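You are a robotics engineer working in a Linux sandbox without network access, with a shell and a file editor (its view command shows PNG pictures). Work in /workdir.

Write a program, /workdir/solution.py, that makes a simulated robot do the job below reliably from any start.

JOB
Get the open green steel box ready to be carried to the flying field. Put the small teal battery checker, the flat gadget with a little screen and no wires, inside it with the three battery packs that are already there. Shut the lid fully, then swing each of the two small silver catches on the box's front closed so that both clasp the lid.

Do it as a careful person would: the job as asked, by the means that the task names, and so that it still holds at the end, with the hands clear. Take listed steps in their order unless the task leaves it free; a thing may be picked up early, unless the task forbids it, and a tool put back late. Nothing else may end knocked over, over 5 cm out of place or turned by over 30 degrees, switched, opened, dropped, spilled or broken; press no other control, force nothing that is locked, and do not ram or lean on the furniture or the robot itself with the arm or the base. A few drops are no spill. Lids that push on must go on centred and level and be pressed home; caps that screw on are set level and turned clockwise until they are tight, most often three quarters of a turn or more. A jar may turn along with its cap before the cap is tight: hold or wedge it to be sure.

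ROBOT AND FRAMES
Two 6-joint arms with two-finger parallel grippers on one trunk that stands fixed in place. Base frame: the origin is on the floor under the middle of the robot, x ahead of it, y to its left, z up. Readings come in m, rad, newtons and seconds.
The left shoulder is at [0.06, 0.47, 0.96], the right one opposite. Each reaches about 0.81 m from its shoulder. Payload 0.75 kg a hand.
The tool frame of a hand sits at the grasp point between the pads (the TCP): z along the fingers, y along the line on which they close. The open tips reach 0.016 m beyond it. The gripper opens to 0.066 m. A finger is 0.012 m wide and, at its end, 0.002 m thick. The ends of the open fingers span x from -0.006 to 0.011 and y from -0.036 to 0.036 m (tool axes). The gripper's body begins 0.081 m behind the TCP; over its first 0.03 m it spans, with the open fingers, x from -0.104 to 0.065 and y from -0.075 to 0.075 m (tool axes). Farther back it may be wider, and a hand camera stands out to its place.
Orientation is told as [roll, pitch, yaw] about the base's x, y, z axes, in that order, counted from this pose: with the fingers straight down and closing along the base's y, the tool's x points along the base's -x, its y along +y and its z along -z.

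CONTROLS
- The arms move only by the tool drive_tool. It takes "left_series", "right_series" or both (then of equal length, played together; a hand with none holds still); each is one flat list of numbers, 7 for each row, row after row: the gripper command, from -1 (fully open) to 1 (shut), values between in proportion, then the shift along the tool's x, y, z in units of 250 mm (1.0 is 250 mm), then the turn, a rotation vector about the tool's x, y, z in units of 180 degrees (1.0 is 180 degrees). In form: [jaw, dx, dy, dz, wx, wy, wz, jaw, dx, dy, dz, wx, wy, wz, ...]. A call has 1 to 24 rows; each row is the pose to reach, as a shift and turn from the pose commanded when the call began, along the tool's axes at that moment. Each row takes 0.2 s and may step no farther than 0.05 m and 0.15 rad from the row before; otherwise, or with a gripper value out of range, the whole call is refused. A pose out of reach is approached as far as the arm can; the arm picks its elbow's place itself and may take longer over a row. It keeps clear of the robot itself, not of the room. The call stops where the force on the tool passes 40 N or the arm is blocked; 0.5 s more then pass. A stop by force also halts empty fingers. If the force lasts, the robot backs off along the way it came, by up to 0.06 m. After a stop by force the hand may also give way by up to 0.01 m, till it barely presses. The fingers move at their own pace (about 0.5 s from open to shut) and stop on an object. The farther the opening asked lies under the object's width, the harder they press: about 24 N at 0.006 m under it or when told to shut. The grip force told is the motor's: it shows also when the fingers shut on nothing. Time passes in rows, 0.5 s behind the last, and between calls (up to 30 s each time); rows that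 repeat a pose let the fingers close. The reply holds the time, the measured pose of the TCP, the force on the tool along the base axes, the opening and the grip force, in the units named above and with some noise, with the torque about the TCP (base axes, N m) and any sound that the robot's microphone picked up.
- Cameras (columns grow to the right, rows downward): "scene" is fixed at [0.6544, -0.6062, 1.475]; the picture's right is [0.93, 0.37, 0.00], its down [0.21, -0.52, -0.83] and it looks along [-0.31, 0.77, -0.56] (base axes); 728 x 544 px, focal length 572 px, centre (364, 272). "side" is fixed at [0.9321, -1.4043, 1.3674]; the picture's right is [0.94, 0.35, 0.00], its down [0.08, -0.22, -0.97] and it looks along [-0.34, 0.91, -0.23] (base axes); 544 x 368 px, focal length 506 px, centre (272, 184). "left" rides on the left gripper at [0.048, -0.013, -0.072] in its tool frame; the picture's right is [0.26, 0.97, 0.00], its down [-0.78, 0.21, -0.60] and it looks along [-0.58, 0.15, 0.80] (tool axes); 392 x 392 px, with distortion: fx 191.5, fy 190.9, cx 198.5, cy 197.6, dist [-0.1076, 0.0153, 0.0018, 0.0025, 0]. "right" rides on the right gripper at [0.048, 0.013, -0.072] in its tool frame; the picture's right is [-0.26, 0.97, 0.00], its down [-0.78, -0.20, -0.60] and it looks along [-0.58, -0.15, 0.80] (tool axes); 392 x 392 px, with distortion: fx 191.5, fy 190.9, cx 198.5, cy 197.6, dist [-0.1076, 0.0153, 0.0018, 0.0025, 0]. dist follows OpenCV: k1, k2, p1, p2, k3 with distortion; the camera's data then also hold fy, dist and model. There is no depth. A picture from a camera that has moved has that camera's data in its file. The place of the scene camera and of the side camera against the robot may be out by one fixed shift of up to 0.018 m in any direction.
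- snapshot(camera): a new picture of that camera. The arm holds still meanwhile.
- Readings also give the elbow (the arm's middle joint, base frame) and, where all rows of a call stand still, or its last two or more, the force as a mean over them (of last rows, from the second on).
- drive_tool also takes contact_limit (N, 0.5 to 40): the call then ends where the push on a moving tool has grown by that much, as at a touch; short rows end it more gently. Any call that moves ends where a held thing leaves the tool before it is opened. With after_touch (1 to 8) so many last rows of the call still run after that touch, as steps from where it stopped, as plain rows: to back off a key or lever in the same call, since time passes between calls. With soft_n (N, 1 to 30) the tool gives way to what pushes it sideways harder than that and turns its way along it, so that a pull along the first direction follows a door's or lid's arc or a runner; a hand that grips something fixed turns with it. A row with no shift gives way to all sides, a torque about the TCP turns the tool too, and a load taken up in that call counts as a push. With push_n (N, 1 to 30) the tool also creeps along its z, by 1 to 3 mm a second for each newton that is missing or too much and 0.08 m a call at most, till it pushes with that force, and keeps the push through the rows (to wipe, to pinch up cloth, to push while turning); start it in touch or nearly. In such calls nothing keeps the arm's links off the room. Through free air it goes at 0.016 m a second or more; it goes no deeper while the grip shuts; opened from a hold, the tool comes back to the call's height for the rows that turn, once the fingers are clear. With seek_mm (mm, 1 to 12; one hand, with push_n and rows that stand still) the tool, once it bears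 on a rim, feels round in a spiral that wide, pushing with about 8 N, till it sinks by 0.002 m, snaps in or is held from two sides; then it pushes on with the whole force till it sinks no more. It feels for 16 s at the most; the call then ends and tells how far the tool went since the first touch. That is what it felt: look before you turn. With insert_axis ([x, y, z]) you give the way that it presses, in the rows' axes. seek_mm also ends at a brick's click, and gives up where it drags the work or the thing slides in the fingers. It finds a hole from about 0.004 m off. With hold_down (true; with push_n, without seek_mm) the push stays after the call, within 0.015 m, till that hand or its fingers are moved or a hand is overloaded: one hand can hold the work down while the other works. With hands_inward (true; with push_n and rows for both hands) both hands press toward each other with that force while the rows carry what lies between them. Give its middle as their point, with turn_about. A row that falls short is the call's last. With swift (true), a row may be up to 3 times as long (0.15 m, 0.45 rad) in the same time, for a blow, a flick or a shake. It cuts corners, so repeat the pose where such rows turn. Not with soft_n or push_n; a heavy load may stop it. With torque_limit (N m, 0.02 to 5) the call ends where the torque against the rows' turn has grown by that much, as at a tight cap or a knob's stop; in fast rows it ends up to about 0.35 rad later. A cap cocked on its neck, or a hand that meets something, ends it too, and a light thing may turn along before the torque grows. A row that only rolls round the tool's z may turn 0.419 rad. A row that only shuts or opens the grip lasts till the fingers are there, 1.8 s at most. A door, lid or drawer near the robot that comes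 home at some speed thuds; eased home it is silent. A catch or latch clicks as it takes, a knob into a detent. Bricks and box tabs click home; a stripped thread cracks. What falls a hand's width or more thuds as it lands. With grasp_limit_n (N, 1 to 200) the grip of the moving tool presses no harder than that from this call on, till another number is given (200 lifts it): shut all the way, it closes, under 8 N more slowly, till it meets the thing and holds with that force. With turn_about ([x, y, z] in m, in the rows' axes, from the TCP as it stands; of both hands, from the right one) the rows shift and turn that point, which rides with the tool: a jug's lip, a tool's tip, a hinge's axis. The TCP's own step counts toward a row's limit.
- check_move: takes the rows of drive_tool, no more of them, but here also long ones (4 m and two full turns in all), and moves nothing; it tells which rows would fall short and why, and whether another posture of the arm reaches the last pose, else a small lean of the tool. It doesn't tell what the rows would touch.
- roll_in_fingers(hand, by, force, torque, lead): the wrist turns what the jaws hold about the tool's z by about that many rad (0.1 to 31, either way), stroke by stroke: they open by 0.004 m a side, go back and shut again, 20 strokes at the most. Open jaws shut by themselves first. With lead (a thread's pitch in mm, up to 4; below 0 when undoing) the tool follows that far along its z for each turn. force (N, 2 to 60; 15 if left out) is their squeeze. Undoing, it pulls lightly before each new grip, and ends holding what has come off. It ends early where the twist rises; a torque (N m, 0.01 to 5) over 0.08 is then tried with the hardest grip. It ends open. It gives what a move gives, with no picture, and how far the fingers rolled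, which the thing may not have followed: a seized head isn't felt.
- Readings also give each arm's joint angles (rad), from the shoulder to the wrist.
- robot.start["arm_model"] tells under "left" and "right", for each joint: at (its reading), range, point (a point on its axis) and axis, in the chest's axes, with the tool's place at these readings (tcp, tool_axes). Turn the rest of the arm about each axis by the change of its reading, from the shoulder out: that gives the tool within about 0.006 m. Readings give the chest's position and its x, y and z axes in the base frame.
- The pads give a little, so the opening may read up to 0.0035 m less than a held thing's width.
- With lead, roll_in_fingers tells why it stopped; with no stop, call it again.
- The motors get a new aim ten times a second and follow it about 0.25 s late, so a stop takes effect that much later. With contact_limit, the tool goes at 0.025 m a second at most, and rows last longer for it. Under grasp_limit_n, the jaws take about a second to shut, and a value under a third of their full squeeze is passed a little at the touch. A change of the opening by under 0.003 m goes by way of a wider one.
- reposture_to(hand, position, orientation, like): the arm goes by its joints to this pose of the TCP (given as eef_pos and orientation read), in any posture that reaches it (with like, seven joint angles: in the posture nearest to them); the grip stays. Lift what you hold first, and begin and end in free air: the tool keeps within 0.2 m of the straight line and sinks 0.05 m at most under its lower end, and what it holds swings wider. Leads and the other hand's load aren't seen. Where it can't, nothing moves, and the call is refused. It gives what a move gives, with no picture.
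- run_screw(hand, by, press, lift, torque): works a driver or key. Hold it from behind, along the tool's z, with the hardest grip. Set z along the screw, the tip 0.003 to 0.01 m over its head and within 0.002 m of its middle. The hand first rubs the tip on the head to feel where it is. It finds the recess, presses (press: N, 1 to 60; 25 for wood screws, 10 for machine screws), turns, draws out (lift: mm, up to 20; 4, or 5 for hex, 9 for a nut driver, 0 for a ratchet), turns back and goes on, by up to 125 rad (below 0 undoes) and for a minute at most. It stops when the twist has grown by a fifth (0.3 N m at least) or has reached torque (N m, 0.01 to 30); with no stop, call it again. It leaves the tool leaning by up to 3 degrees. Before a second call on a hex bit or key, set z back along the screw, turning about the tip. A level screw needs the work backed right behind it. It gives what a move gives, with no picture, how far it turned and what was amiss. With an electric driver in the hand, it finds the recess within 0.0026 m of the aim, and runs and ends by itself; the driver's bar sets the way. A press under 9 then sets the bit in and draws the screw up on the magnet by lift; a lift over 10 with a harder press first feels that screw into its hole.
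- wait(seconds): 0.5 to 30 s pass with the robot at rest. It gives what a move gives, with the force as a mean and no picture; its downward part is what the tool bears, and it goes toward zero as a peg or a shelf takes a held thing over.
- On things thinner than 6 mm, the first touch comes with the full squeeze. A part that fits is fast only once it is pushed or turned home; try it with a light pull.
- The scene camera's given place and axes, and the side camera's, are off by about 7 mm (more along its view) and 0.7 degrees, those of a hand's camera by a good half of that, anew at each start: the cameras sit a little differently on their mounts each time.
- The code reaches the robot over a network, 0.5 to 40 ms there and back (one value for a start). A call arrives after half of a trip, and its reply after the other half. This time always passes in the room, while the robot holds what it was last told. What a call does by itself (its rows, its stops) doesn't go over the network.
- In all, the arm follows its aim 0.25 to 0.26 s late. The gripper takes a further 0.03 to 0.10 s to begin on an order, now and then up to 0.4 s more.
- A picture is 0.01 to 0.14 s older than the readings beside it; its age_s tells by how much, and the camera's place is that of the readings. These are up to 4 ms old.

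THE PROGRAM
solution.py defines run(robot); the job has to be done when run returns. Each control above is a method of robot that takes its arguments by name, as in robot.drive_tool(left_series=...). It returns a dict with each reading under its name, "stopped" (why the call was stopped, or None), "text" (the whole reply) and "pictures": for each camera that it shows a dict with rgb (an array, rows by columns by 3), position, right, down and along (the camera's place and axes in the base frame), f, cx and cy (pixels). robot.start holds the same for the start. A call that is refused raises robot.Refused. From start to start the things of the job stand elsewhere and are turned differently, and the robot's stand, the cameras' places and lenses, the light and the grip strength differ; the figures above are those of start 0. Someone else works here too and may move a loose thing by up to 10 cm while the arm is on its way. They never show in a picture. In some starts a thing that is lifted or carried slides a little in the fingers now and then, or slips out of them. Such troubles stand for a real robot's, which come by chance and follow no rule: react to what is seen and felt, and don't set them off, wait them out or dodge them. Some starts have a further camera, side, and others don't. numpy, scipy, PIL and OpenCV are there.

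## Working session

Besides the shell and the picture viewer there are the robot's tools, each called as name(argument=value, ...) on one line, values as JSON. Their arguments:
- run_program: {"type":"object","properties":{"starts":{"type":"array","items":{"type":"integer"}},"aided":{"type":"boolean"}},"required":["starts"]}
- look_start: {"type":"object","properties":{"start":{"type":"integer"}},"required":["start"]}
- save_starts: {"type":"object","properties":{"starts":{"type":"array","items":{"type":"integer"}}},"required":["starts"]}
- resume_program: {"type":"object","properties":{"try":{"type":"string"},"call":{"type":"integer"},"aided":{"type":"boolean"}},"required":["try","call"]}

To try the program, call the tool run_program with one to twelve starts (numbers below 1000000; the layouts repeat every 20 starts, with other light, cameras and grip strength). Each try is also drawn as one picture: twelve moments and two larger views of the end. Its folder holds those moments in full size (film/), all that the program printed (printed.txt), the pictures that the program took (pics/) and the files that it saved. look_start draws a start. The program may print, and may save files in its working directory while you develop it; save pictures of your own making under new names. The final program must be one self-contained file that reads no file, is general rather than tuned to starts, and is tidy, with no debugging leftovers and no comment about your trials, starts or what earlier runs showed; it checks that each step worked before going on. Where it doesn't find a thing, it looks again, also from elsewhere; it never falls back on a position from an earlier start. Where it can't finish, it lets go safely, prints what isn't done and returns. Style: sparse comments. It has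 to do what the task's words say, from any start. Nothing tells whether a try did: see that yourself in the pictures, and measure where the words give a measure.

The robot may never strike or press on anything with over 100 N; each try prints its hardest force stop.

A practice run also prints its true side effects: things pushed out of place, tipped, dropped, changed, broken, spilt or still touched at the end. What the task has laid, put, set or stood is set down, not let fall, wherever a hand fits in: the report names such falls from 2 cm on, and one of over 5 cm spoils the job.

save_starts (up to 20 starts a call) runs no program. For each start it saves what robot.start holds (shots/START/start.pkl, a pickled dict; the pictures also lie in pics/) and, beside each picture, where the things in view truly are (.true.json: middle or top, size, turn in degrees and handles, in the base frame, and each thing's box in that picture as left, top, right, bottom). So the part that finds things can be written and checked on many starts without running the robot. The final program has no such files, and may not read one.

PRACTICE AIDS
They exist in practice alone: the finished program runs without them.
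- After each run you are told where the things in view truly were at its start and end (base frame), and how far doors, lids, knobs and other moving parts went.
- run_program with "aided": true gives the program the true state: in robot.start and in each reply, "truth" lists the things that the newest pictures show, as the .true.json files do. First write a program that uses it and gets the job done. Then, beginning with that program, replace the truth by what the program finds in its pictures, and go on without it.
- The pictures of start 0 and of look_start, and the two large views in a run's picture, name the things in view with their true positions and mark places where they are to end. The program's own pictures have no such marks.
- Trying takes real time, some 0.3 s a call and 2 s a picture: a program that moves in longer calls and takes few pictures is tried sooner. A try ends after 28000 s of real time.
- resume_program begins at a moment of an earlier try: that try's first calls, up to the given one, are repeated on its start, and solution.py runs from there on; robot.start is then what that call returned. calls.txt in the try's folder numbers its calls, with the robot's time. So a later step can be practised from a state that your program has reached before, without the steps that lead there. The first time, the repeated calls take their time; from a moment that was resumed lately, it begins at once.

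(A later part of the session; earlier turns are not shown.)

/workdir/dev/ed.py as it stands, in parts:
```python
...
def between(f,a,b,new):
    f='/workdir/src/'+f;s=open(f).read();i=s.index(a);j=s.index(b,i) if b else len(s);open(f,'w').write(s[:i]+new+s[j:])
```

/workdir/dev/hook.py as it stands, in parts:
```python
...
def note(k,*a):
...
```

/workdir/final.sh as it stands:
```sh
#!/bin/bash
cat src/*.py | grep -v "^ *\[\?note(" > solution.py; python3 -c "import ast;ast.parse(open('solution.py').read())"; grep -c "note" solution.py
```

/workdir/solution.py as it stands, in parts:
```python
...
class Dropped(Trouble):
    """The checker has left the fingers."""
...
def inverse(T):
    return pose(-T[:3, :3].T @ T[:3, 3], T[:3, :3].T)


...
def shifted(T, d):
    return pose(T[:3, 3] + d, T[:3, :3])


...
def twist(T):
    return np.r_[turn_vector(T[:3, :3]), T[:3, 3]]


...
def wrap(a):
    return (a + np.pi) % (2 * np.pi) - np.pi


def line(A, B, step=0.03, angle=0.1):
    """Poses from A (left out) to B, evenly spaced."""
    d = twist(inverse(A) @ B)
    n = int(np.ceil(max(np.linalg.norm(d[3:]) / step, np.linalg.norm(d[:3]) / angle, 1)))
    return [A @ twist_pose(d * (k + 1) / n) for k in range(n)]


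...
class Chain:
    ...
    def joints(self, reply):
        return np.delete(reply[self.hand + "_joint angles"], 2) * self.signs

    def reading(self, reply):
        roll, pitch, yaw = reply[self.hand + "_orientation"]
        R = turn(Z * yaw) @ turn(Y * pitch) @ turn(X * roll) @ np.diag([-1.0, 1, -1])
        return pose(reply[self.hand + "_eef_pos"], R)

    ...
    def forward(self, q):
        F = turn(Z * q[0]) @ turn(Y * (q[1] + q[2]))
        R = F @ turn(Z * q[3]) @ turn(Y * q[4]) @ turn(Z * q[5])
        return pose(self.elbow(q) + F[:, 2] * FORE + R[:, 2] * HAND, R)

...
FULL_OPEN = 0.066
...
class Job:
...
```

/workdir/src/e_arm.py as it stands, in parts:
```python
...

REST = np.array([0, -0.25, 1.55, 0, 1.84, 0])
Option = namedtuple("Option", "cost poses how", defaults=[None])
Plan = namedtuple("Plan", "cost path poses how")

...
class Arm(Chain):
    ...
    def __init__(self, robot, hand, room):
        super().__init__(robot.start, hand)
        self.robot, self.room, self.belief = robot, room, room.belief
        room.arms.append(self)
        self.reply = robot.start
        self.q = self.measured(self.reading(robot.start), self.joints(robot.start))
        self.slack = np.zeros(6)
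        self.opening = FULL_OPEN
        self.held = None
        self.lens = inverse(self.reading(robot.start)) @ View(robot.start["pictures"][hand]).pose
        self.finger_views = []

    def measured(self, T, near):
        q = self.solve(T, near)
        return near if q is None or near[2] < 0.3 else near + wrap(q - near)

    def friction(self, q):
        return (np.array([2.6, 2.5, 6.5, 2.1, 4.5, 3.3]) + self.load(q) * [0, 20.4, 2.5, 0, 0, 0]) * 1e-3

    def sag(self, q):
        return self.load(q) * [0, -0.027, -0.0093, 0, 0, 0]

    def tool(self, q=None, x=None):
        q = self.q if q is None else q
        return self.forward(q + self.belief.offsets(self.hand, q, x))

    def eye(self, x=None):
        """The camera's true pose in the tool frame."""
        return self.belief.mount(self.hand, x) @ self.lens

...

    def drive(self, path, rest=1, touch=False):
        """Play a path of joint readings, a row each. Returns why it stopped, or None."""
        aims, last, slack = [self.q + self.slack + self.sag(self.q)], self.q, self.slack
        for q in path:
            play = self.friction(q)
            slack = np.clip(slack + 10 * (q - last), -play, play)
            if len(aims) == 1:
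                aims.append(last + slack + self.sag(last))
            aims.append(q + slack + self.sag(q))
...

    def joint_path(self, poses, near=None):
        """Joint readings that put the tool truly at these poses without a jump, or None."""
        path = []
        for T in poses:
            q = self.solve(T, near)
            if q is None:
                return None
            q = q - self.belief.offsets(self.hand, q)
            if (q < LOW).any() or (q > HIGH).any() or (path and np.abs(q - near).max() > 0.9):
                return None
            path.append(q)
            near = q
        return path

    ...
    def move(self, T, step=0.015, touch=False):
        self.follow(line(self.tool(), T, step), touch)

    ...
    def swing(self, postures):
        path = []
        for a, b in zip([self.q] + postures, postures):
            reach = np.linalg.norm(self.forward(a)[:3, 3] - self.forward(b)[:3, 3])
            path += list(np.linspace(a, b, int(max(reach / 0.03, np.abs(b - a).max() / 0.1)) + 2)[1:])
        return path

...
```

resume_program(try="019_start105", call=1, aided=true)

```text
start 105: the program ran to its end; ended at 146 s after 65 calls; force stops 0; side effects: none; picture: runs/024_start105/film.png
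truly, at the start (base frame, m): battery checker middle [0.632, -0.257, 0.761], turned 85.0 degrees; battery safety box middle [0.402, 0.144, 0.805], turned -37.0 degrees; safety box lid middle [0.473, 0.238, 0.952], turned to 105.0 degrees (shut 0.0, open 105.0); left box catch middle [0.268, 0.119, 0.823], turned to 60.0 degrees (shut 0.0, open 60.0); right box catch middle [0.418, 0.008, 0.823], turned to 60.0 degrees (shut 0.0, open 60.0); battery pack middle [0.334, 0.173, 0.77], turned -36.0 degrees; battery pack middle [0.353, 0.21, 0.765], turned -37.0 degrees; battery pack middle [0.373, 0.246, 0.765], turned -38.0 degrees; red battery wire middle [0.405, 0.165, 0.761]; red battery wire middle [0.393, 0.125, 0.761]; black battery wire middle [0.411, 0.174, 0.761]; black battery wire middle [0.399, 0.133, 0.761]; red battery wire middle [0.419, 0.204, 0.761]; black battery wire middle [0.426, 0.212, 0.761]; purple pack's plug middle [0.443, 0.143, 0.757], turned -127.0 degrees; orange pack's plug middle [0.432, 0.103, 0.757], turned -126.0 degrees
truly, at the end (base frame, m): battery checker middle [0.634, -0.252, 0.761], turned 84.0 degrees; battery safety box middle [0.402, 0.144, 0.805], turned -37.0 degrees; safety box lid middle [0.473, 0.238, 0.952], turned to 105.0 degrees (shut 0.0, open 105.0); left box catch middle [0.268, 0.119, 0.823], turned to 60.0 degrees (shut 0.0, open 60.0); right box catch middle [0.418, 0.008, 0.823], turned to 60.0 degrees (shut 0.0, open 60.0); orange pack's plug middle [0.432, 0.103, 0.757], turned -126.0 degrees; purple pack's plug middle [0.443, 0.143, 0.757], turned -127.0 degrees; black battery wire middle [0.399, 0.133, 0.761]; red battery wire middle [0.405, 0.165, 0.761]; black battery wire middle [0.411, 0.174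, 0.761]; green pack's plug middle [0.458, 0.181, 0.757], turned -128.0 degrees; red battery wire middle [0.419, 0.204, 0.761]; black battery wire middle [0.426, 0.212, 0.761]; battery pack middle [0.334, 0.173, 0.77], turned -36.0 degrees; battery pack middle [0.353, 0.21, 0.765], turned -37.0 degrees; throttle stick gimbal middle [0.69, 0.129, 0.786], turned to -0.0 degrees (shut -22.0, open 22.0)
truly, parts that move: safety box lid turns from 0 (shut) to 105 (open) degrees: 105 at the start, 105 to 105 on the way, 105 at the end; left box catch turns from 0 (shut) to 60 (open) degrees: 60 at the start, 60 to 60 on the way, 60 at the end; right box catch turns from 0 (shut) to 60 (open) degrees: 60 at the start, 60 to 60 on the way, 60 at the end; rear right motor turns from 0 (shut) to 360 (open) degrees: -0 at the start, -0 to -0 on the way, -0 at the end; front battery strap turns from -20 (shut) to 20 (open) degrees: 0 at the start, 0 to 0 on the way, 0 at the end; rear battery strap turns from -20 (shut) to 20 (open) degrees: 0 at the start, 0 to 0 on the way, 0 at the end; carton lid turns from 0 (shut) to 150 (open) degrees: -0 at the start, -0 to -0 on the way, -0 at the end; front right motor turns from 0 (shut) to 360 (open) degrees: -0 at the start, -0 to -0 on the way, -0 at the end
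Trouble: the taking hand missed the checker.
Trouble: the taking hand missed the checker.
```

```bash
cd /workdir; grep -v "box \|miss " runs/024_start105/notes.txt | sed -n 4,40p | cut -c1-170; python3 -m dev.tr 024_start105 24 40
```

```text
[21] lying 0.98 116 [ 627.3 -256.4  747.5] yaw -4 ([0.632, -0.257, 0.761], 85.0, 0)
[21] lying 0.98 116 [ 627.3 -256.4  747.4] yaw -4 ([0.632, -0.257, 0.761], 85.0, 0)
[23] lying 0.94 137 [ 627.5 -256.5  748.1] yaw -4 ([0.632, -0.257, 0.761], 85.0, 0)
[23] lying 0.93 135 [ 627.5 -256.5  748.2] yaw -4 ([0.632, -0.257, 0.761], 85.0, 0)
[24] at right [-8.8 -0.1 -0.3  1.7  2.1  0.2] [-13.8, -6.7, 6.9]
[25] gripped right 0.0428 32.8
[27] held 0.96 100 [ 628.4 -257.7  797.5] yaw -3 change [-2.0 -1.3 16.8  2.2 -0.4  0.6] ([0.632, -0.258, 0.811], 86.0, 0)
[27] handover ('1.9', array([ 54.1,   0.0, 171.7]))
[30] held 0.52 69 [465.8  17.8 914.6] yaw 105 change [-2.6 21.2 -3.5  2.6  1.7 -3.1] ([0.47, 0.02, 0.909], -165.0, 38)
[32] held 0.73 72 [468.7  23.3 908.0] yaw 102 change [  3.6   1.6 -49.5   4.7  -4.3  -6.5] ([0.47, 0.02, 0.911], -165.0, 38)
[33] at left [-10.4   5.0   0.8   1.3   1.4  -1.2] [4.6, -2.3, 6.0]
[34] held 0.71 95 [467.9  28.3 910.4] yaw 100 change [ 31.6  56.8 -98.4   9.6  -4.8  -4.0] ([0.47, 0.02, 0.911], -165.0, 38)
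[35] at left [-1.2 -5.8  4.2 -1.5  0.7  0.4] [-14.5, 10.2, -0.8]
[36] gripped left 0.0 26.0
[36] trouble the taking hand missed the checker
[38] handover ('2.0', array([ 61.6,   0.0, 169.1]))
[40] held 0.52 68 [471.3  17.1 918.0] yaw 90 change [ 1.2 -2.9 10.0 -0.1 -0.9  0.6] ([0.475, 0.019, 0.912], 180.0, 36)
[42] held 0.74 78 [473.6  25.5 909.7] yaw 87 change [-27.6  20.1 -60.8   8.4  -2.4  -8.3] ([0.474, 0.019, 0.912], 180.0, 36)
[43] at left [-3.9 -0.8 -0.3  2.1  1.0  2.6] [-16.8, 11.8, -0.5]
[44] held 0.65 59 [473.3  17.9 911.6] yaw 86 change [ -6.4  -6.8 -81.1   0.8  -2.0  -6.3] ([0.474, 0.019, 0.912], 180.0, 36)
[45] at left [ 6.5  4.9 -0.2 -0.1 -0.1 -0.2] [-19.6, 15.3, -1.9]
[46] gripped left 0.0 25.6
[46] trouble the taking hand missed the checker
[52] held 0.48 63 [ 625.9 -255.3  887.2] yaw -5 change [ -0.5   5.2 -11.9  -0.3   0.6  -0.1] ([0.627, -0.257, 0.883], 84.0, 38)
[60] at right [ 8.7  5.8  3.1  2.2 -4.1  0.4] [-13.0, -5.7, 15.3]
24 64.4 right 3 [0.6061, -0.267, 0.7636] 0.066 [-13.8, -6.7, 6.9] [([0.632, -0.257, 0.761], 85.0, 0, None)] 
25 65.9 right 4 [0.6073, -0.266, 0.7637] 0.0428 [-14.4, -7.3, 5.7] [([0.633, -0.257, 0.762], 86.0, 0, None)] 
26 67.6 right 6 [0.606, -0.266, 0.8124] 0.0428 [1.8, 0.2, -9.0] [([0.632, -0.258, 0.811], 86.0, 0, None)] 
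27 right [([0.632, -0.258, 0.811], 86.0, 0, None)]
28 74.5 right 24 [0.5764, -0.129, 0.8863] 0.0431 [-22.0, -14.3, -2.5] [([0.577, -0.122, 0.848], -66.0, 92, None)] 
29 79.3 right 22 [0.4789, -0.0109, 0.9429] 0.0431 [22.3, 16.0, -0.9] [([0.47, 0.02, 0.909], -165.0, 38, None)] 
30 right [([0.47, 0.02, 0.909], -165.0, 38, None)]
31 84.6 left 23 [0.4536, 0.0658, 0.9817] 0.066 [17.9, -14.6, 2.3] [([0.47, 0.02, 0.911], -165.0, 38, None)] 
32 left [([0.47, 0.02, 0.911], -165.0, 38, None)]
33 86.2 left 5 [0.4602, 0.0558, 0.9409] 0.066 [4.6, -2.3, 6.0] [([0.47, 0.02, 0.911], -165.0, 38, None)] 
34 left [([0.47, 0.02, 0.911], -165.0, 38, None)]
35 87.8 left 4 [0.4631, 0.0442, 0.9214] 0.066 [-14.5, 10.2, -0.8] [([0.47, 0.02, 0.912], -165.0, 38, None)] 
36 89.7 left 4 [0.464, 0.044, 0.9209] 0.0 [-6.7, 4.2, 2.8] [([0.47, 0.02, 0.913], -165.0, 38, None)] 
37 91.4 left 4 [0.4643, 0.0442, 0.9208] 0.066 [-11.0, 7.4, -0.1] [([0.47, 0.021, 0.913], -165.0, 38, None)] 
38 92.7 left 4 [0.463, 0.0446, 0.9709] 0.066 [-2.5, 2.4, -8.8] [([0.47, 0.021, 0.913], -165.0, 38, None)] 
39 95.7 right 5 [0.4766, -0.0133, 0.9438] 0.0431 [22.5, 16.7, -0.3] [([0.475, 0.019, 0.912], 180.0, 36, None)] 
40 right [([0.475, 0.019, 0.912], 180.0, 36, None)]
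```

```bash
cd /workdir; python3 - <<'E'
from dev.ed import *
e='e_arm.py'
sub(e,'REST = np.array([0, -0.25, 1.55, 0, 1.84, 0])\n','REST = np.array([0, -0.25, 1.55, 0, 1.84, 0])\nSTRETCHED = 1.0  # elbow angle under which joint friction can read as a push of 40 N\n')
sub(e,'''        self.slack = np.zeros(6)
        self.opening = FULL_OPEN
''','''        self.slack, self.stiff = np.zeros(6), False
        self.opening = FULL_OPEN
''')
between(e,'    def drive(','    def joint_path(','''    def stairs(self, start, end, slack):
        """Postures and slacks by which shoulder and elbow take turns, so that their friction does not add up."""
        lifting, sinking = np.eye(6)[[1, 2] if slack[1] < 0 else [2, 1]]
        resting = slack * (1 - lifting - sinking)
        for a, b in itertools.pairwise(np.linspace(start, end, int(abs(end - start)[1] / 0.015) + 2)):
            for q, joint in ((b - (b - a) * sinking, lifting), (b, sinking)):
                yield from [(q, resting + slack * joint)] * 2 + [(q, resting)]

    def play(self, poses):
        """Send poses as rows, each call counted from where the last one ended. Returns why it stopped, or None."""
        jaw = float(np.clip(1 - 2 * self.opening / FULL_OPEN, -1, 1))
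        for first in range(0, len(poses) - 1, 24):
            rows = []
            for T in poses[first + 1:first + 25]:
                d = twist(inverse(poses[first]) @ T)
                rows += [jaw, *(d[3:] / 0.25).tolist(), *(d[:3] / np.pi).tolist()]
            try:
                self.reply = self.robot.drive_tool(**{self.hand + "_series": rows})
            except self.robot.Refused as refusal:
                return str(refusal)
            if self.reply["stopped"]:
                return self.reply["stopped"]

    def drive(self, path, rest=1, touch=False):
        """Go along a path of joint readings, each aim leading by the joints' slack. Returns why it stopped, or None."""
        before, steps, slacks = self.q, [(self.q, self.slack)], [self.slack]
        for last, q in itertools.pairwise([before, *path]):
            slack = np.clip(slacks[-1] + 10 * (q - last), -self.friction(q), self.friction(q))
            slacks.append(slack)
            if self.stiff and min(last[2], q[2]) < STRETCHED and slack[1] * slack[2] < 0:
                steps += [(last, slack * [1, 0, 0, 1, 1, 1])] * (steps[-1][1][1:3].any()) + list(self.stairs(last, q, slack))
            else:
                steps += [(last, slack)] * (len(steps) == 1) + [(q, slack)]
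        aims = [q + slack + self.sag(q) for q, slack in steps]
        poses = [self.forward(aims[0])]
        for aim in aims[1:]:
            poses += line(poses[-1], self.forward(aim), 0.047, 0.14)
        stopped = self.play(poses + [poses[-1]] * rest)
        self.q = self.measured(self.reading(self.reply), self.joints(self.reply))
        self.slack = np.zeros(6) if stopped else wrap(aims[-1] - self.sag(self.q) - self.q)
        if not touch and not stopped:
            play = self.friction(self.q)
            sliding = (np.abs(self.q - before) > 0.006) & (np.abs(slacks[-1]) > 0.99 * self.friction(steps[-1][0]))
            self.slack = np.where(sliding, steps[-1][1], np.clip(self.slack, -play, play))
        if self.held is not None and not self.gripping:
            self.held = None
            raise Dropped(self.tool()[:3, 3])
        if stopped and path and self.q[2] < STRETCHED and not self.stiff:
            reached = np.abs(np.array(path) - self.q).sum(1).argmin()
            self.slack, self.stiff = slacks[reached + 1], True
            note('stiff', self, self.q * 57.3)
            return self.drive(path[reached:], rest, touch)
        return stopped

''')
E
python3 --version; ./final.sh;  python3 -m dev.same 016_start41 016_start46
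cat src/*.py dev/hook.py > solution.py; cat >> solution.py <<'E'
def _run(robot):
    np.set_printoptions(precision=3)
    job=Job(robot);arm=job.arms[1];arm.opening=0;q=arm.q.copy()
    A=np.r_[q[0],.86,.55,q[3:]];M=np.r_[q[0],.75,.72,q[3:]];B=np.r_[q[0],.52,1.15,q[3:]]
    for g in (B,A,M,A,B,M,B):
        s=arm.drive(arm.swing([g]));print(s,arm.stiff,arm.reply['clock'],(arm.q-g)[:3],(arm.forward(arm.q)-arm.forward(g))[:3,3],arm.reply['right_ft_force'])
    arm.drive(arm.swing([A]))
    for d in ([-.03,-.02,0],[0,0,-.03],[.02,.01,0],[0,0,.03],[-.008,-.005,0]):
        T=shifted(arm.tool(),d);arm.move(T,touch=True);print(d,arm.reply['clock'],(arm.tool()-T)[:3,3],arm.q[2].round(2))
E
```

```text
Python 3.13.15
0
The checker is in the box; lid and catches are shut.
016_start41 63 63 3.928191105728729e-12
The checker is in the box; lid and catches are shut.
016_start46 91 91 7.147660241457743e-11
```

resume_program(try="019_start104", call=29)

```text
start 104: the program crashed; ended at 79 s after 8 calls; force stops 2, the hardest at 40 N; side effects: checker is still touched; picture: runs/025_start104/film.png
truly, at the start (base frame, m): battery checker middle [0.677, -0.236, 0.761], turned -144.0 degrees; battery safety box middle [0.427, 0.11, 0.805], turned -39.0 degrees; safety box lid middle [0.502, 0.202, 0.952], turned to 105.0 degrees (shut 0.0, open 105.0); left box catch middle [0.292, 0.092, 0.823], turned to 60.0 degrees (shut 0.0, open 60.0); right box catch middle [0.437, -0.026, 0.823], turned to 60.0 degrees (shut 0.0, open 60.0); battery pack middle [0.36, 0.143, 0.77], turned -38.0 degrees; battery pack middle [0.381, 0.179, 0.765], turned -39.0 degrees; battery pack middle [0.402, 0.214, 0.765], turned -40.0 degrees; red battery wire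 middle [0.43, 0.132, 0.761]; black battery wire middle [0.437, 0.14, 0.761]; red battery wire middle [0.447, 0.17, 0.761]; red battery wire middle [0.417, 0.092, 0.761]; black battery wire middle [0.423, 0.1, 0.761]; black battery wire middle [0.453, 0.178, 0.761]; purple pack's plug middle [0.468, 0.108, 0.757], turned -129.0 degrees; green pack's plug middle [0.484, 0.145, 0.757], turned -130.0 degrees
truly, at the end (base frame, m): battery checker middle [0.669, -0.22, 0.993], turned -138.0 degrees; battery safety box middle [0.427, 0.11, 0.805], turned -39.0 degrees; safety box lid middle [0.502, 0.202, 0.952], turned to 105.0 degrees (shut 0.0, open 105.0); left box catch middle [0.292, 0.092, 0.823], turned to 60.0 degrees (shut 0.0, open 60.0); right box catch middle [0.437, -0.026, 0.823], turned to 60.0 degrees (shut 0.0, open 60.0); battery pack middle [0.87, -0.01, 0.766], turned 48.0 degrees; battery pack middle [0.831, 0.032, 0.764], turned 41.0 degrees; yellow propeller middle [0.415, 0.57, 0.784], turned -45.0 degrees; pitch stick middle [0.794, 0.109, 0.804], turned to 0.0 degrees (shut -25.0, open 25.0); rear right motor middle [0.427, 0.565, 0.772], turned to -0.0 degrees (shut 0.0, open 360.0); pitch stick gimbal middle [0.794, 0.109, 0.786], turned to -0.0 degrees (shut -22.0, open 22.0); drone's battery socket middle [0.389, 0.655, 0.791], turned 106.0 degrees; flux brush middle [0.955, -0.142, 0.758], turned 133.0 degrees; orange pack's plug middle [0.455, 0.069, 0.757], turned -128.0 degrees; throttle stick middle [0.72, 0.158, 0.802], turned to -25.0 degrees (shut -25.0, open 25.0); front battery strap middle [0.505, 0.621, 0.796], turned to 0.0 degrees (shut -20.0, open 20.0)
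truly, parts that move: safety box lid turns from 0 (shut) to 105 (open) degrees: 105 at the start, 105 to 105 on the way, 105 at the end; left box catch turns from 0 (shut) to 60 (open) degrees: 60 at the start, 60 to 60 on the way, 60 at the end; right box catch turns from 0 (shut) to 60 (open) degrees: 60 at the start, 60 to 60 on the way, 60 at the end; pitch stick turns from -25 (shut) to 25 (open) degrees: 0 at the start, 0 to 0 on the way, 0 at the end; pitch stick gimbal turns from -22 (shut) to 22 (open) degrees: -0 at the start, -0 to -0 on the way, -0 at the end; rear right motor turns from 0 (shut) to 360 (open) degrees: -0 at the start, -0 to -0 on the way, -0 at the end; throttle stick turns from -25 (shut) to 25 (open) degrees: -25 at the start, -25 to -25 on the way, -25 at the end; front battery strap turns from -20 (shut) to 20 (open) degrees: 0 at the start, 0 to 0 on the way, 0 at the end
None False 73.5 [-0.003  0.013 -0.001] [ 0.002 -0.002 -0.006] [23.5, 13.6, 2.5]
None False 75.6 [-0.001  0.011 -0.017] [ 0.000 -0.000 -0.002] [-30.5, -19.2, -8.2]
None False 76.9 [ 0.001 -0.005  0.008] [0.001 0.000 0.002] [32.2, 20.0, 7.4]
None False 78.2 [-0.003  0.003 -0.004] [-0.001 -0.002 -0.002] [-17.1, -10.2, -3.6]
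Traceback (most recent call last):
  File "solution.py", line 1539, in run
    try: _run(spy)
         ~~~~^^^^^
  File "solution.py", line 1546, in _run
    s=arm.drive(arm.swing([g]));print(s,arm.stiff,arm.reply['clock'],(arm.q-g)[:3],(arm.forward(arm.q)-arm.forward(g))[:3,3],arm.reply['right_ft_force'])
  File "solution.py", line 775, in drive
    return self.drive(path[reached:], rest, touch)
           ~~~~~~~~~~^^^^^^^^^^^^^^^^^^^^^^^^^^^^^
  File "solution.py", line 754, in drive
    steps += [(last, slack * [1, 0, 0, 1, 1, 1])] * (steps[-1][1][1:3].any()) + list(self.stairs(last, q, slack))
             ~~~~~~~~~~~~~~~~~~~~~~~~~~~~~~~~~~~~~^~~~~~~~~~~~~~~~~~~~~~~~~~~
TypeError: can't multiply sequence by non-int of type 'numpy.bool'
```

```bash
cd /workdir && ls && wc -l src/* && cat build.sh final.sh && cat src/e_arm.py
```

```text
build.sh
camvar.py
dev
final.sh
pics
runs
shots
solution.py
src
start0
summ.py
v
  183 src/a_geom.py
  206 src/b_vision.py
   99 src/c_things.py
   49 src/c_zhand.py
   54 src/d_est.py
   34 src/d_zroom.py
  265 src/e_arm.py
  184 src/f_plans.py
  427 src/g_job.py
 1501 total
#!/bin/bash
# build.sh [extra files]: sources, then extras
cat src/*.py "$@" > solution.py; python3 -c "import ast;ast.parse(open('solution.py').read())"
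#!/bin/bash
cat src/*.py | grep -v "^ *\[\?note(" > solution.py; python3 -c "import ast;ast.parse(open('solution.py').read())"; grep -c "note" solution.py
# ------------------------------------------------------------------ motion

REST = np.array([0, -0.25, 1.55, 0, 1.84, 0])
STRETCHED = 1.0  # elbow angle under which joint friction can read as a push of 40 N
Option = namedtuple("Option", "cost poses how", defaults=[None])
Plan = namedtuple("Plan", "cost path poses how")


def strain(path):
    """A cost for postures that are stretched, folded, near a joint's end or near the wrist's dead point."""
    q = np.array(path)
    room = np.minimum(q - LOW, HIGH - q).min(0)
    return np.maximum(0.3 - room, 0).sum() * 2 + max(0.45 - q[:, 4].min(), 0) * 3


class Arm(Chain):
    """Drives one arm to true poses, making up for its offsets, sag and joint friction."""

    def __init__(self, robot, hand, room):
        super().__init__(robot.start, hand)
        self.robot, self.room, self.belief = robot, room, room.belief
        room.arms.append(self)
        self.reply = robot.start
        self.q = self.measured(self.reading(robot.start), self.joints(robot.start))
        self.slack, self.stiff = np.zeros(6), False
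        self.opening = FULL_OPEN
        self.held = None
        self.lens = inverse(self.reading(robot.start)) @ View(robot.start["pictures"][hand]).pose
        self.finger_views = []

    def measured(self, T, near):
        q = self.solve(T, near)
        return near if q is None or near[2] < 0.3 else near + wrap(q - near)

    def friction(self, q):
        return (np.array([2.6, 2.5, 6.5, 2.1, 4.5, 3.3]) + self.load(q) * [0, 20.4, 2.5, 0, 0, 0]) * 1e-3

    def sag(self, q):
        return self.load(q) * [0, -0.027, -0.0093, 0, 0, 0]

    def tool(self, q=None, x=None):
        q = self.q if q is None else q
        return self.forward(q + self.belief.offsets(self.hand, q, x))

    def eye(self, x=None):
        """The camera's true pose in the tool frame."""
        return self.belief.mount(self.hand, x) @ self.lens

    def camera(self, x=None):
        return self.tool(x=x) @ self.eye(x)

    @property
    def other(self):
        return self.room.arms[1 - self.room.arms.index(self)]

    @property
    def width(self):
        return self.reply[self.hand + "_gripper_width"]

    @property
    def gripping(self):
        return self.opening == 0 and 0.036 < self.width < 0.056

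    def hold(self, C):
        """Note the checker at C as held, its +x end being the free one."""
        self.held = inverse(self.tool()) @ C
        if carry(inverse(self.held), FINGERTIP)[0] > 0:
            self.held = self.held @ ABOUT

    def body(self, q=None, touching=False):
        """Points on the hand, its load and the links, with their radii."""
        q = self.q if q is None else q
        T = self.tool(q)
        local = [GRIPPER, fingers(self.width)[:, 6 * touching:].reshape(-1, 3)]
        if self.held is not None and not touching:
            local.append(rim(-CHECKER, CHECKER, self.held))
        hand, elbow = carry(T, np.vstack(local)), self.elbow(q)
        links = np.linspace(carry(T, -Z * HAND), elbow, 9)
        return np.vstack([hand, links]), np.r_[np.zeros(len(hand)), np.full(len(links), 0.042)]

    def look(self):
        view = View(self.robot.snapshot(camera=self.hand)["pictures"][self.hand])
        q = self.measured(view.pose @ inverse(self.lens), self.q)
        self.slack, self.q = self.slack + self.q - q, q
        return self.place_view(view)

    def place_view(self, view):
        """Give a picture its true camera pose; the first ones of the open hand show how the camera sits."""
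        if self.width > FULL_OPEN - 0.002 and len(self.finger_views) < 3:
            self.finger_views.append(view)
            M, spot = inverse(self.lens), np.array([0, 0, 0.005])
            seen = carry(M, spot + finger_shift(self.finger_views, M, self.width))
            noise = 0.004 / len(self.finger_views)**1.5
            self.belief.update(lambda x: carry(inverse(self.eye(x)), spot) - seen, np.eye(3) * noise**2)
        view.pose = self.camera()
        view.hidden = finger_mask(view, inverse(self.eye()), self.width)
        return view

    def stairs(self, start, end, slack):
        """Postures and slacks by which shoulder and elbow take turns, so that their friction does not add up."""
        lifting, sinking = np.eye(6)[[1, 2] if slack[1] < 0 else [2, 1]]
        resting = slack * (1 - lifting - sinking)
        for a, b in itertools.pairwise(np.linspace(start, end, int(abs(end - start)[1] / 0.015) + 2)):
            for q, joint in ((b - (b - a) * sinking, lifting), (b, sinking)):
                yield from [(q, resting + slack * joint)] * 2 + [(q, resting)]

    def play(self, poses):
        """Send poses as rows, each call counted from where the last one ended. Returns why it stopped, or None."""
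        jaw = float(np.clip(1 - 2 * self.opening / FULL_OPEN, -1, 1))
        for first in range(0, len(poses) - 1, 24):
            rows = []
            for T in poses[first + 1:first + 25]:
                d = twist(inverse(poses[first]) @ T)
                rows += [jaw, *(d[3:] / 0.25).tolist(), *(d[:3] / np.pi).tolist()]
            try:
                self.reply = self.robot.drive_tool(**{self.hand + "_series": rows})
            except self.robot.Refused as refusal:
                return str(refusal)
            if self.reply["stopped"]:
                return self.reply["stopped"]

    def drive(self, path, rest=1, touch=False):
        """Go along a path of joint readings, each aim leading by the joints' slack. Returns why it stopped, or None."""
        before, steps, slacks = self.q, [(self.q, self.slack)], [self.slack]
        for last, q in itertools.pairwise([before, *path]):
            slack = np.clip(slacks[-1] + 10 * (q - last), -self.friction(q), self.friction(q))
            slacks.append(slack)
            if self.stiff and min(last[2], q[2]) < STRETCHED and slack[1] * slack[2] < 0:
                steps += [(last, slack * [1, 0, 0, 1, 1, 1])] * (steps[-1][1][1:3].any()) + list(self.stairs(last, q, slack))
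            else:
                steps += [(last, slack)] * (len(steps) == 1) + [(q, slack)]
        aims = [q + slack + self.sag(q) for q, slack in steps]
        poses = [self.forward(aims[0])]
        for aim in aims[1:]:
            poses += line(poses[-1], self.forward(aim), 0.047, 0.14)
        stopped = self.play(poses + [poses[-1]] * rest)
        self.q = self.measured(self.reading(self.reply), self.joints(self.reply))
        self.slack = np.zeros(6) if stopped else wrap(aims[-1] - self.sag(self.q) - self.q)
        if not touch and not stopped:
            play = self.friction(self.q)
            sliding = (np.abs(self.q - before) > 0.006) & (np.abs(slacks[-1]) > 0.99 * self.friction(steps[-1][0]))
            self.slack = np.where(sliding, steps[-1][1], np.clip(self.slack, -play, play))
        if self.held is not None and not self.gripping:
            self.held = None
            raise Dropped(self.tool()[:3, 3])
        if stopped and path and self.q[2] < STRETCHED and not self.stiff:
            reached = np.abs(np.array(path) - self.q).sum(1).argmin()
            self.slack, self.stiff = slacks[reached + 1], True
            note('stiff', self, self.q * 57.3)
            return self.drive(path[reached:], rest, touch)
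        return stopped

    def joint_path(self, poses, near=None):
        """Joint readings that put the tool truly at these poses without a jump, or None."""
        path = []
        for T in poses:
            q = self.solve(T, near)
            if q is None:
                return None
            q = q - self.belief.offsets(self.hand, q)
            if (q < LOW).any() or (q > HIGH).any() or (path and np.abs(q - near).max() > 0.9):
                return None
            path.append(q)
            near = q
        return path

    def follow(self, poses, touch=False):
        path = self.joint_path(poses, self.q)
        if path is None:
            raise Trouble(f"the {self.hand} arm cannot reach")
        if self.drive(path, touch=touch) and not touch:
            raise Trouble(f"the {self.hand} arm was stopped")

    def move(self, T, step=0.015, touch=False):
        self.follow(line(self.tool(), T, step), touch)

    def grip(self, opening):
        self.opening = opening
        self.drive([], rest=4, touch=True)

    def swing(self, postures):
        path = []
        for a, b in zip([self.q] + postures, postures):
            reach = np.linalg.norm(self.forward(a)[:3, 3] - self.forward(b)[:3, 3])
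            path += list(np.linspace(a, b, int(max(reach / 0.03, np.abs(b - a).max() / 0.1)) + 2)[1:])
        return path

    def travel(self, goal):
        """Go to a posture by a way that is clear."""
        self.belief.loosen_arm(self.hand, 0.002)
        ends = [self.q, goal]
        gaps = [self.room.clearance(self, q) - 0.004 for q in ends]
        places = [self.forward(q)[:3, 3] for q in ends]

        def clear(q, margin):
            away = np.linalg.norm(self.forward(q)[:3, 3] - places, axis=1)
            return self.room.clearance(self, q) >= min(margin, *(gaps + 8 * margin * away))

        def raised(q, by):
            path = self.joint_path([shifted(self.tool(q), Z * by)], q)
            return path or [q - [0, by / 0.6, 0, 0, 0, 0]]

        ways = [[]] + [way for by in (0.06, 0.15) for way in (
            raised(self.q, by), raised(goal, by), raised(self.q, by) + raised(goal, by))]
        high = [np.r_[q[0], REST[1:3], q[3:]] for q in ends]
        ways += [raised(self.q, by) + high + raised(goal, by) for by in (0.06, 0.15)]
        chance = np.random.default_rng(0)
        ways += [[np.clip(q + chance.normal(0, 0.3, 6), LOW, HIGH) for q in ends] for _ in range(150)]
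        for margin, way in itertools.product((0.03, 0.012), ways):
            path = self.swing(way + [goal])
            if all(clear(q, margin) for q in path):
                if self.drive(path):
                    raise Trouble(f"the {self.hand} arm was stopped on its way")
                return
        raise Trouble(f"the {self.hand} arm has no clear way")

    def withdraw(self):
        """Open an empty hand and draw it back from whatever it is close to."""
        if self.held is not None:
            return
        if self.opening < FULL_OPEN:
            self.grip(FULL_OPEN)
        if self.room.clearance(self, self.q) < 0.03:
            ends = backed(self.tool(), 0.05), shifted(self.tool(), Z * 0.05)
            ways = filter(None, (self.joint_path(line(self.tool(), T), self.q) for T in ends))
            self.drive(max(ways, default=[], key=lambda way: self.room.clearance(self, way[-1])))

    def park(self):
        if np.abs(self.q - REST).max() > 0.1:
            self.travel(REST)

    def best(self, options, margin, touching=False, gap=None):
        """The Plan for the option that this arm does best with this margin round it, or None."""
        plans = []
        for cost, poses, how in options:
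            path = self.joint_path(poses)
            if path and min(q[4] for q in path) > 0.12:
                plans.append(Plan(cost + strain(path) + 0.03 * np.abs(path[0] - self.q).sum(), path, poses, how))
        gap = gap or (lambda plan: min(self.room.clearance(self, q, touching) for q in plan.path))
        best = None
        for plan in sorted(plans, key=lambda plan: plan.cost):
            if best and plan.cost >= best.cost:
                break
            free = gap(plan)
            cost = plan.cost + 60 * max(margin + 0.012 - free, 0)
            if free >= margin and (not best or cost < best.cost):
                best = plan._replace(cost=cost)
        return best

    def face(self, target, way, reach):
        """A picture of a point, clear of the fingers and looking about this way; None if no posture gives one."""
        ray, options = unit((-0.27, 0, 1)), []
        for lean in itertools.product(np.tan(np.radians(np.arange(-45, 46, 15))), repeat=2):
            for yaw, far in itertools.product(np.arange(12) * np.pi / 6, (reach, reach + 0.06)):
                R = axes((*lean, -1), turn(Z * yaw)[:, 0])
                cost = 4 * np.linalg.norm(R @ ray - unit(way))
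                if cost < 3:
                    T = pose(target - R @ (ray * far + self.lens[:3, 3]), R)
                    options.append(Option(cost + 10 * (far - reach), [T]))
        plan = self.best(options, 0.025)
        if plan:
            self.travel(plan.path[0])
            return self.look()
```

```bash
cd /workdir && cat src/f_plans.py
```

```text
# ------------------------------------------------------------------- plans

GRASPS = list(itertools.product(np.radians([0, 10, 20, 30, 35, 40, 45, 50]), (1, -1)))


def grasp_pose(pitch, flip, skew=0.0, roll=0.0):
    """In the checker's frame: the hand across its -x end, leaning out over that end."""
    R = turn(Z * skew) @ turn(X * roll) @ axes((np.sin(pitch), 0, -np.cos(pitch)), -X * flip)
    tips = (-0.015, 0, 0.005 + 0.003 * np.sin(pitch) + 0.025 * abs(roll) - CHECKER[2])
    return pose(tips - R @ FINGERTIP, R)


def hover(T):
    return shifted(backed(T, 0.03), Z * 0.035)


def resting_pose(held, x, yaw, tilt):
    """In the box's frame: the hand, midway between front and back, with the checker on the free floor."""
    T = pose(R=turn(Y * tilt)) @ inverse(held)
    T = pose(R=turn(Z * (yaw + np.arctan(T[0, 1] / T[1, 1])))) @ T
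    lowest = carry(T @ held, corners(0.001 - CHECKER, CHECKER - 0.001))[:, 2].min()
    return shifted(T, (x, -backed(T, 0.09)[1, 3], 0.004 - lowest))


def descent(T):
    return [shifted(T, Z * height) for height in (0.14, 0.07, 0.03, 0)]


def plan_place(arm, held, margin=0.005):
    B, options = arm.belief.box(), []
    yaws, tilts = np.radians([0, -8, 8]), np.radians([0, 8, 15, -8, -15])
    for x, yaw, tilt in itertools.product((0.105, 0.1, 0.095), yaws, tilts):
        cost = 4 * abs(tilt) + abs(yaw) + 50 * (0.105 - x)
        options.append(Option(cost, descent(B @ resting_pose(held, x, yaw, tilt))))
    return arm.best(options, margin, True)


def plan_put_back(arm, C):
    """A way to lay the held checker where it lay before, or else into the box with less room to spare."""
    options = [Option(abs(np.sin(yaw)), descent(C @ pose(Z * 0.002, turn(Z * yaw)) @ inverse(arm.held)))
               for yaw in np.arange(18) * np.pi / 9]
    return arm.best(options, 0.005, True) or plan_place(arm, arm.held, -0.004)


def place_costs(arm):
    """For each grasp with which an arm can lay the checker into the box, how well it does so."""
    plans = {grasp: plan_place(arm, inverse(grasp_pose(*grasp))) for grasp in GRASPS}
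    return {grasp: plan.cost for grasp, plan in plans.items() if plan}


def taking_costs(giver, costs):
    """Of a taker's grasps those that fit beside the giver's hand, which is given in the checker's frame."""
    hand = np.vstack([GRIPPER, fingers(FULL_OPEN)[:, 2:].reshape(-1, 3)])
    gaps = {grasp: cdist(carry(giver, hand), carry(ABOUT @ grasp_pose(*grasp), hand)).min() for grasp in costs}
    return {grasp: costs[grasp] + 60 * max(0.035 - gap, 0) for grasp, gap in gaps.items() if gap > 0.015}


def onward_costs(arm, costs):
    """For each grasp of an arm, how well the checker gets into the box, if need be through the other hand."""
    onward = dict(costs[arm])
    for grasp in set(GRASPS) - set(onward):
        taking = taking_costs(grasp_pose(*grasp), costs[arm.other])
        if taking:
            onward[grasp] = 4 + min(taking.values())
    return onward


def plan_pick(arm, C, onward):
    skews, rolls, options = np.radians([0, -10, 10, -20, 20]), np.radians([0, -5, 5]), []
    for grasp, end, skew, roll in itertools.product(onward, (np.eye(4), ABOUT), skews, rolls):
        G = end @ grasp_pose(*grasp, skew, roll)
        cost = onward[grasp] + 0.5 * grasp[0] + 8 * skew**2 + 8 * abs(roll)
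        options.append(Option(cost, [hover(C @ G), C @ G], G))
    return arm.best(options, 0.012, True)


def awkwardness(arm, C):
    """A cost for a checker that lies far off and crosswise, or close by the box."""
    away = (C[:3, 3] - arm.shoulder)[:2]
    far, crosswise = np.linalg.norm(away), abs(np.sin(heading(C[:3, 0]) - heading(away)))
    beside = (np.abs(carry(inverse(arm.belief.box()), C[:3, 3])) - BOX)[:2].max()
    return (2 * np.arcsin(crosswise) * np.clip((far - 0.52) / 0.1, 0, 1.3) + 20 * max(far - 0.66, 0)
            + 20 * max(0.09 - beside, 0))


def plan_drag(arm, C, view):
    """A stroke of the shut fingertips on the checker's top that draws it to where it is easier to grip."""
    away, starts, options = unit((C[:3, 3] - arm.shoulder) * [1, 1, 0]), [], []
    near_side = np.clip(-0.04 * away @ C[:3, :3], 0.008 - CHECKER, CHECKER - 0.008) * [1, 1, 0]
    pitches, asides = np.radians([10, 25, 35, 45, 50, 54]), np.radians([0, -30, 30])
    for pitch, aside, flip, share in itertools.product(pitches, asides, (1, -1), (0, 0.5, 1)):
        R = axes(turn(Z * aside) @ away * np.sin(pitch) - Z * np.cos(pitch), away * flip)
        tip = min(fingers(0)[0, 0] @ R.T, key=lambda corner: corner[2])
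        first = pose(carry(C, share * near_side + Z * CHECKER[2]) - tip, R)
        if arm.joint_path([shifted(first, -0.01 * Z)]):
            starts.append((pitch / 2 + share / 2, first))
    for yaw, length in itertools.product(np.arange(18) * np.pi / 9, (0.03, 0.05, 0.07, 0.09)):
        way = turn(Z * yaw) @ away
        gain = awkwardness(arm, C) - awkwardness(arm, shifted(C, way * length))
        ahead = C[:3, 3] + way * (length + 0.035) - Z * CHECKER[2]
        if gain > 0.2 and not any(view.off_bench(ahead + np.cross(Z, way) * aside) for aside in (-0.03, 0, 0.03)):
            for cost, first in starts:
                last = shifted(first, way * length)
                poses = [hover(first), first, last, shifted(last, 0.05 * Z)]
                options.append(Option(cost + 8 * length - 2 * gain, poses, inverse(C) @ np.array([first, last])))
    return arm.best(options, 0.008, True)


def plan_handover(giver):
    """The taker's Plan for meeting the giver in the air; its how is the giver's posture and the taker's grasp."""
    taker, room, B = giver.other, giver.room, giver.belief.box()
    taking = taking_costs(inverse(giver.held), place_costs(taker))
    across, options = heading(taker.shoulder - giver.shoulder), []
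    yaws, tilts = np.radians(np.arange(-60, 61, 15)), np.radians([0, -20, 20])
    for x, y, z, yaw, tilt in itertools.product((0.05, 0.13, 0.21, 0.28), (-0.06, 0), (0.12, 0.17, 0.22), yaws, tilts):
        C = pose(carry(B, (x, y, z)), turn(Z * (across + yaw)) @ turn(Y * tilt))
        T = C @ inverse(giver.held)
        path = giver.joint_path([T, backed(T, 0.06)])
        if not path:
            continue
        for grasp in sorted(taking, key=taking.get)[:2]:
            G = ABOUT @ grasp_pose(*grasp)
            cost = taking[grasp] + strain(path) + abs(tilt) + 4 * z - 2 * x
            options.append(Option(cost, [backed(C @ G, 0.06), C @ G], (path[0], G)))

    def gap(plan):
        posture, _ = plan.how
        return min(room.clearance(giver, posture, other=taker.body(REST)) - 0.01,
                   *(room.clearance(taker, q, True, other=giver.body(posture)) for q in plan.path))

    return taker.best(options, 0.012, gap=gap)


def fork_opening(slopes):
    slope = np.abs(slopes).max()
    return min((0.024 + 0.016 * np.tan(slope)) / np.cos(slope), FULL_OPEN)


def fork_pose(angle, slopes, lean, flip):
    """In the box's frame: the hand astride the lid's tab. Past upright, the lower finger bears the lid."""
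    slope = np.interp(angle, (0.1, LID_OPEN), slopes[::-1])
    depth = np.interp(angle, (0.1, 0.25), (0.0115, 0.017))
    opening = fork_opening(slopes)
    play = (opening * np.cos(slope) - depth * abs(np.tan(slope))) / 2
    rise = np.interp(angle, (1.2, LID_OPEN), (play, 0)) - depth * np.tan(slope) / 2
    tips = TAB + (0.008 * np.sin(lean), depth + opening / 2 * abs(np.sin(slope)), rise)
    R = axes((np.tan(lean), np.cos(slope), -np.sin(slope)), X * flip)
    return lid_pose(angle) @ pose(tips - R @ FINGERTIP, R)


def catch_push(side, angle, tilt, lean, flip, out):
    """In the box's frame: the open hand with one fingertip on the thumb fin of a catch at this angle."""
    R = axes((side * np.tan(lean), np.tan(tilt), -1), Y * flip)
    finger = -side * np.sign(R[0, 1]) * Y * FULL_OPEN / 2
    return pose(carry(catch_pose(side, angle), (-side * 0.0015, -out, -0.019)) - R @ (FINGERTIP + finger), R)


def plan_lid(arm):
    B, room, options = arm.belief.box(), arm.room, []
    angles = np.minimum(np.radians([105, 80, 60, 40, 20, 8, 0]), room.lid)
    firsts, lasts = np.radians([-50, -40, -30, -15, 0, 15]), np.radians([25, 35, 45, 52])
    for lean, first, last, flip in itertools.product(np.radians(np.arange(-50, 51, 10)), firsts, lasts, (1, -1)):
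        how = (first, last), lean, flip
        poses = [B @ fork_pose(angle, *how) for angle in angles]
        cost = abs(lean) / 2 + abs(first + 0.1) + 2 * abs(last - 0.7)
        options.append(Option(cost, [backed(poses[0], 0.05), *poses, backed(poses[-1], 0.05)], how))

    def gap(plan):
        return min(room.clearance(arm, q, True, lid) for q, lid in zip(plan.path, [room.lid, *angles, 0]))

    return arm.best(options, 0.006, gap=gap)


def plan_catch(arm, side):
    B, options = arm.belief.box(), []
    tilts, leans = np.radians([20, 25, 30, 35, 40]), np.radians(np.arange(-25, 46, 10))
    for tilt, lean, flip, out in itertools.product(tilts, leans, (1, -1), (0.012, 0.0155)):
        how = tilt, lean, flip, out
        poses = [B @ catch_push(side, angle, *how) for angle in np.radians([85, 40, -10])]
        cost = 2 * abs(tilt - 0.5) + abs(lean - 0.2) + 80 * out
        options.append(Option(cost, [backed(poses[0], 0.07), *poses], how))
    return arm.best(options, 0.002, True) or arm.best(options, -0.003, True)
```

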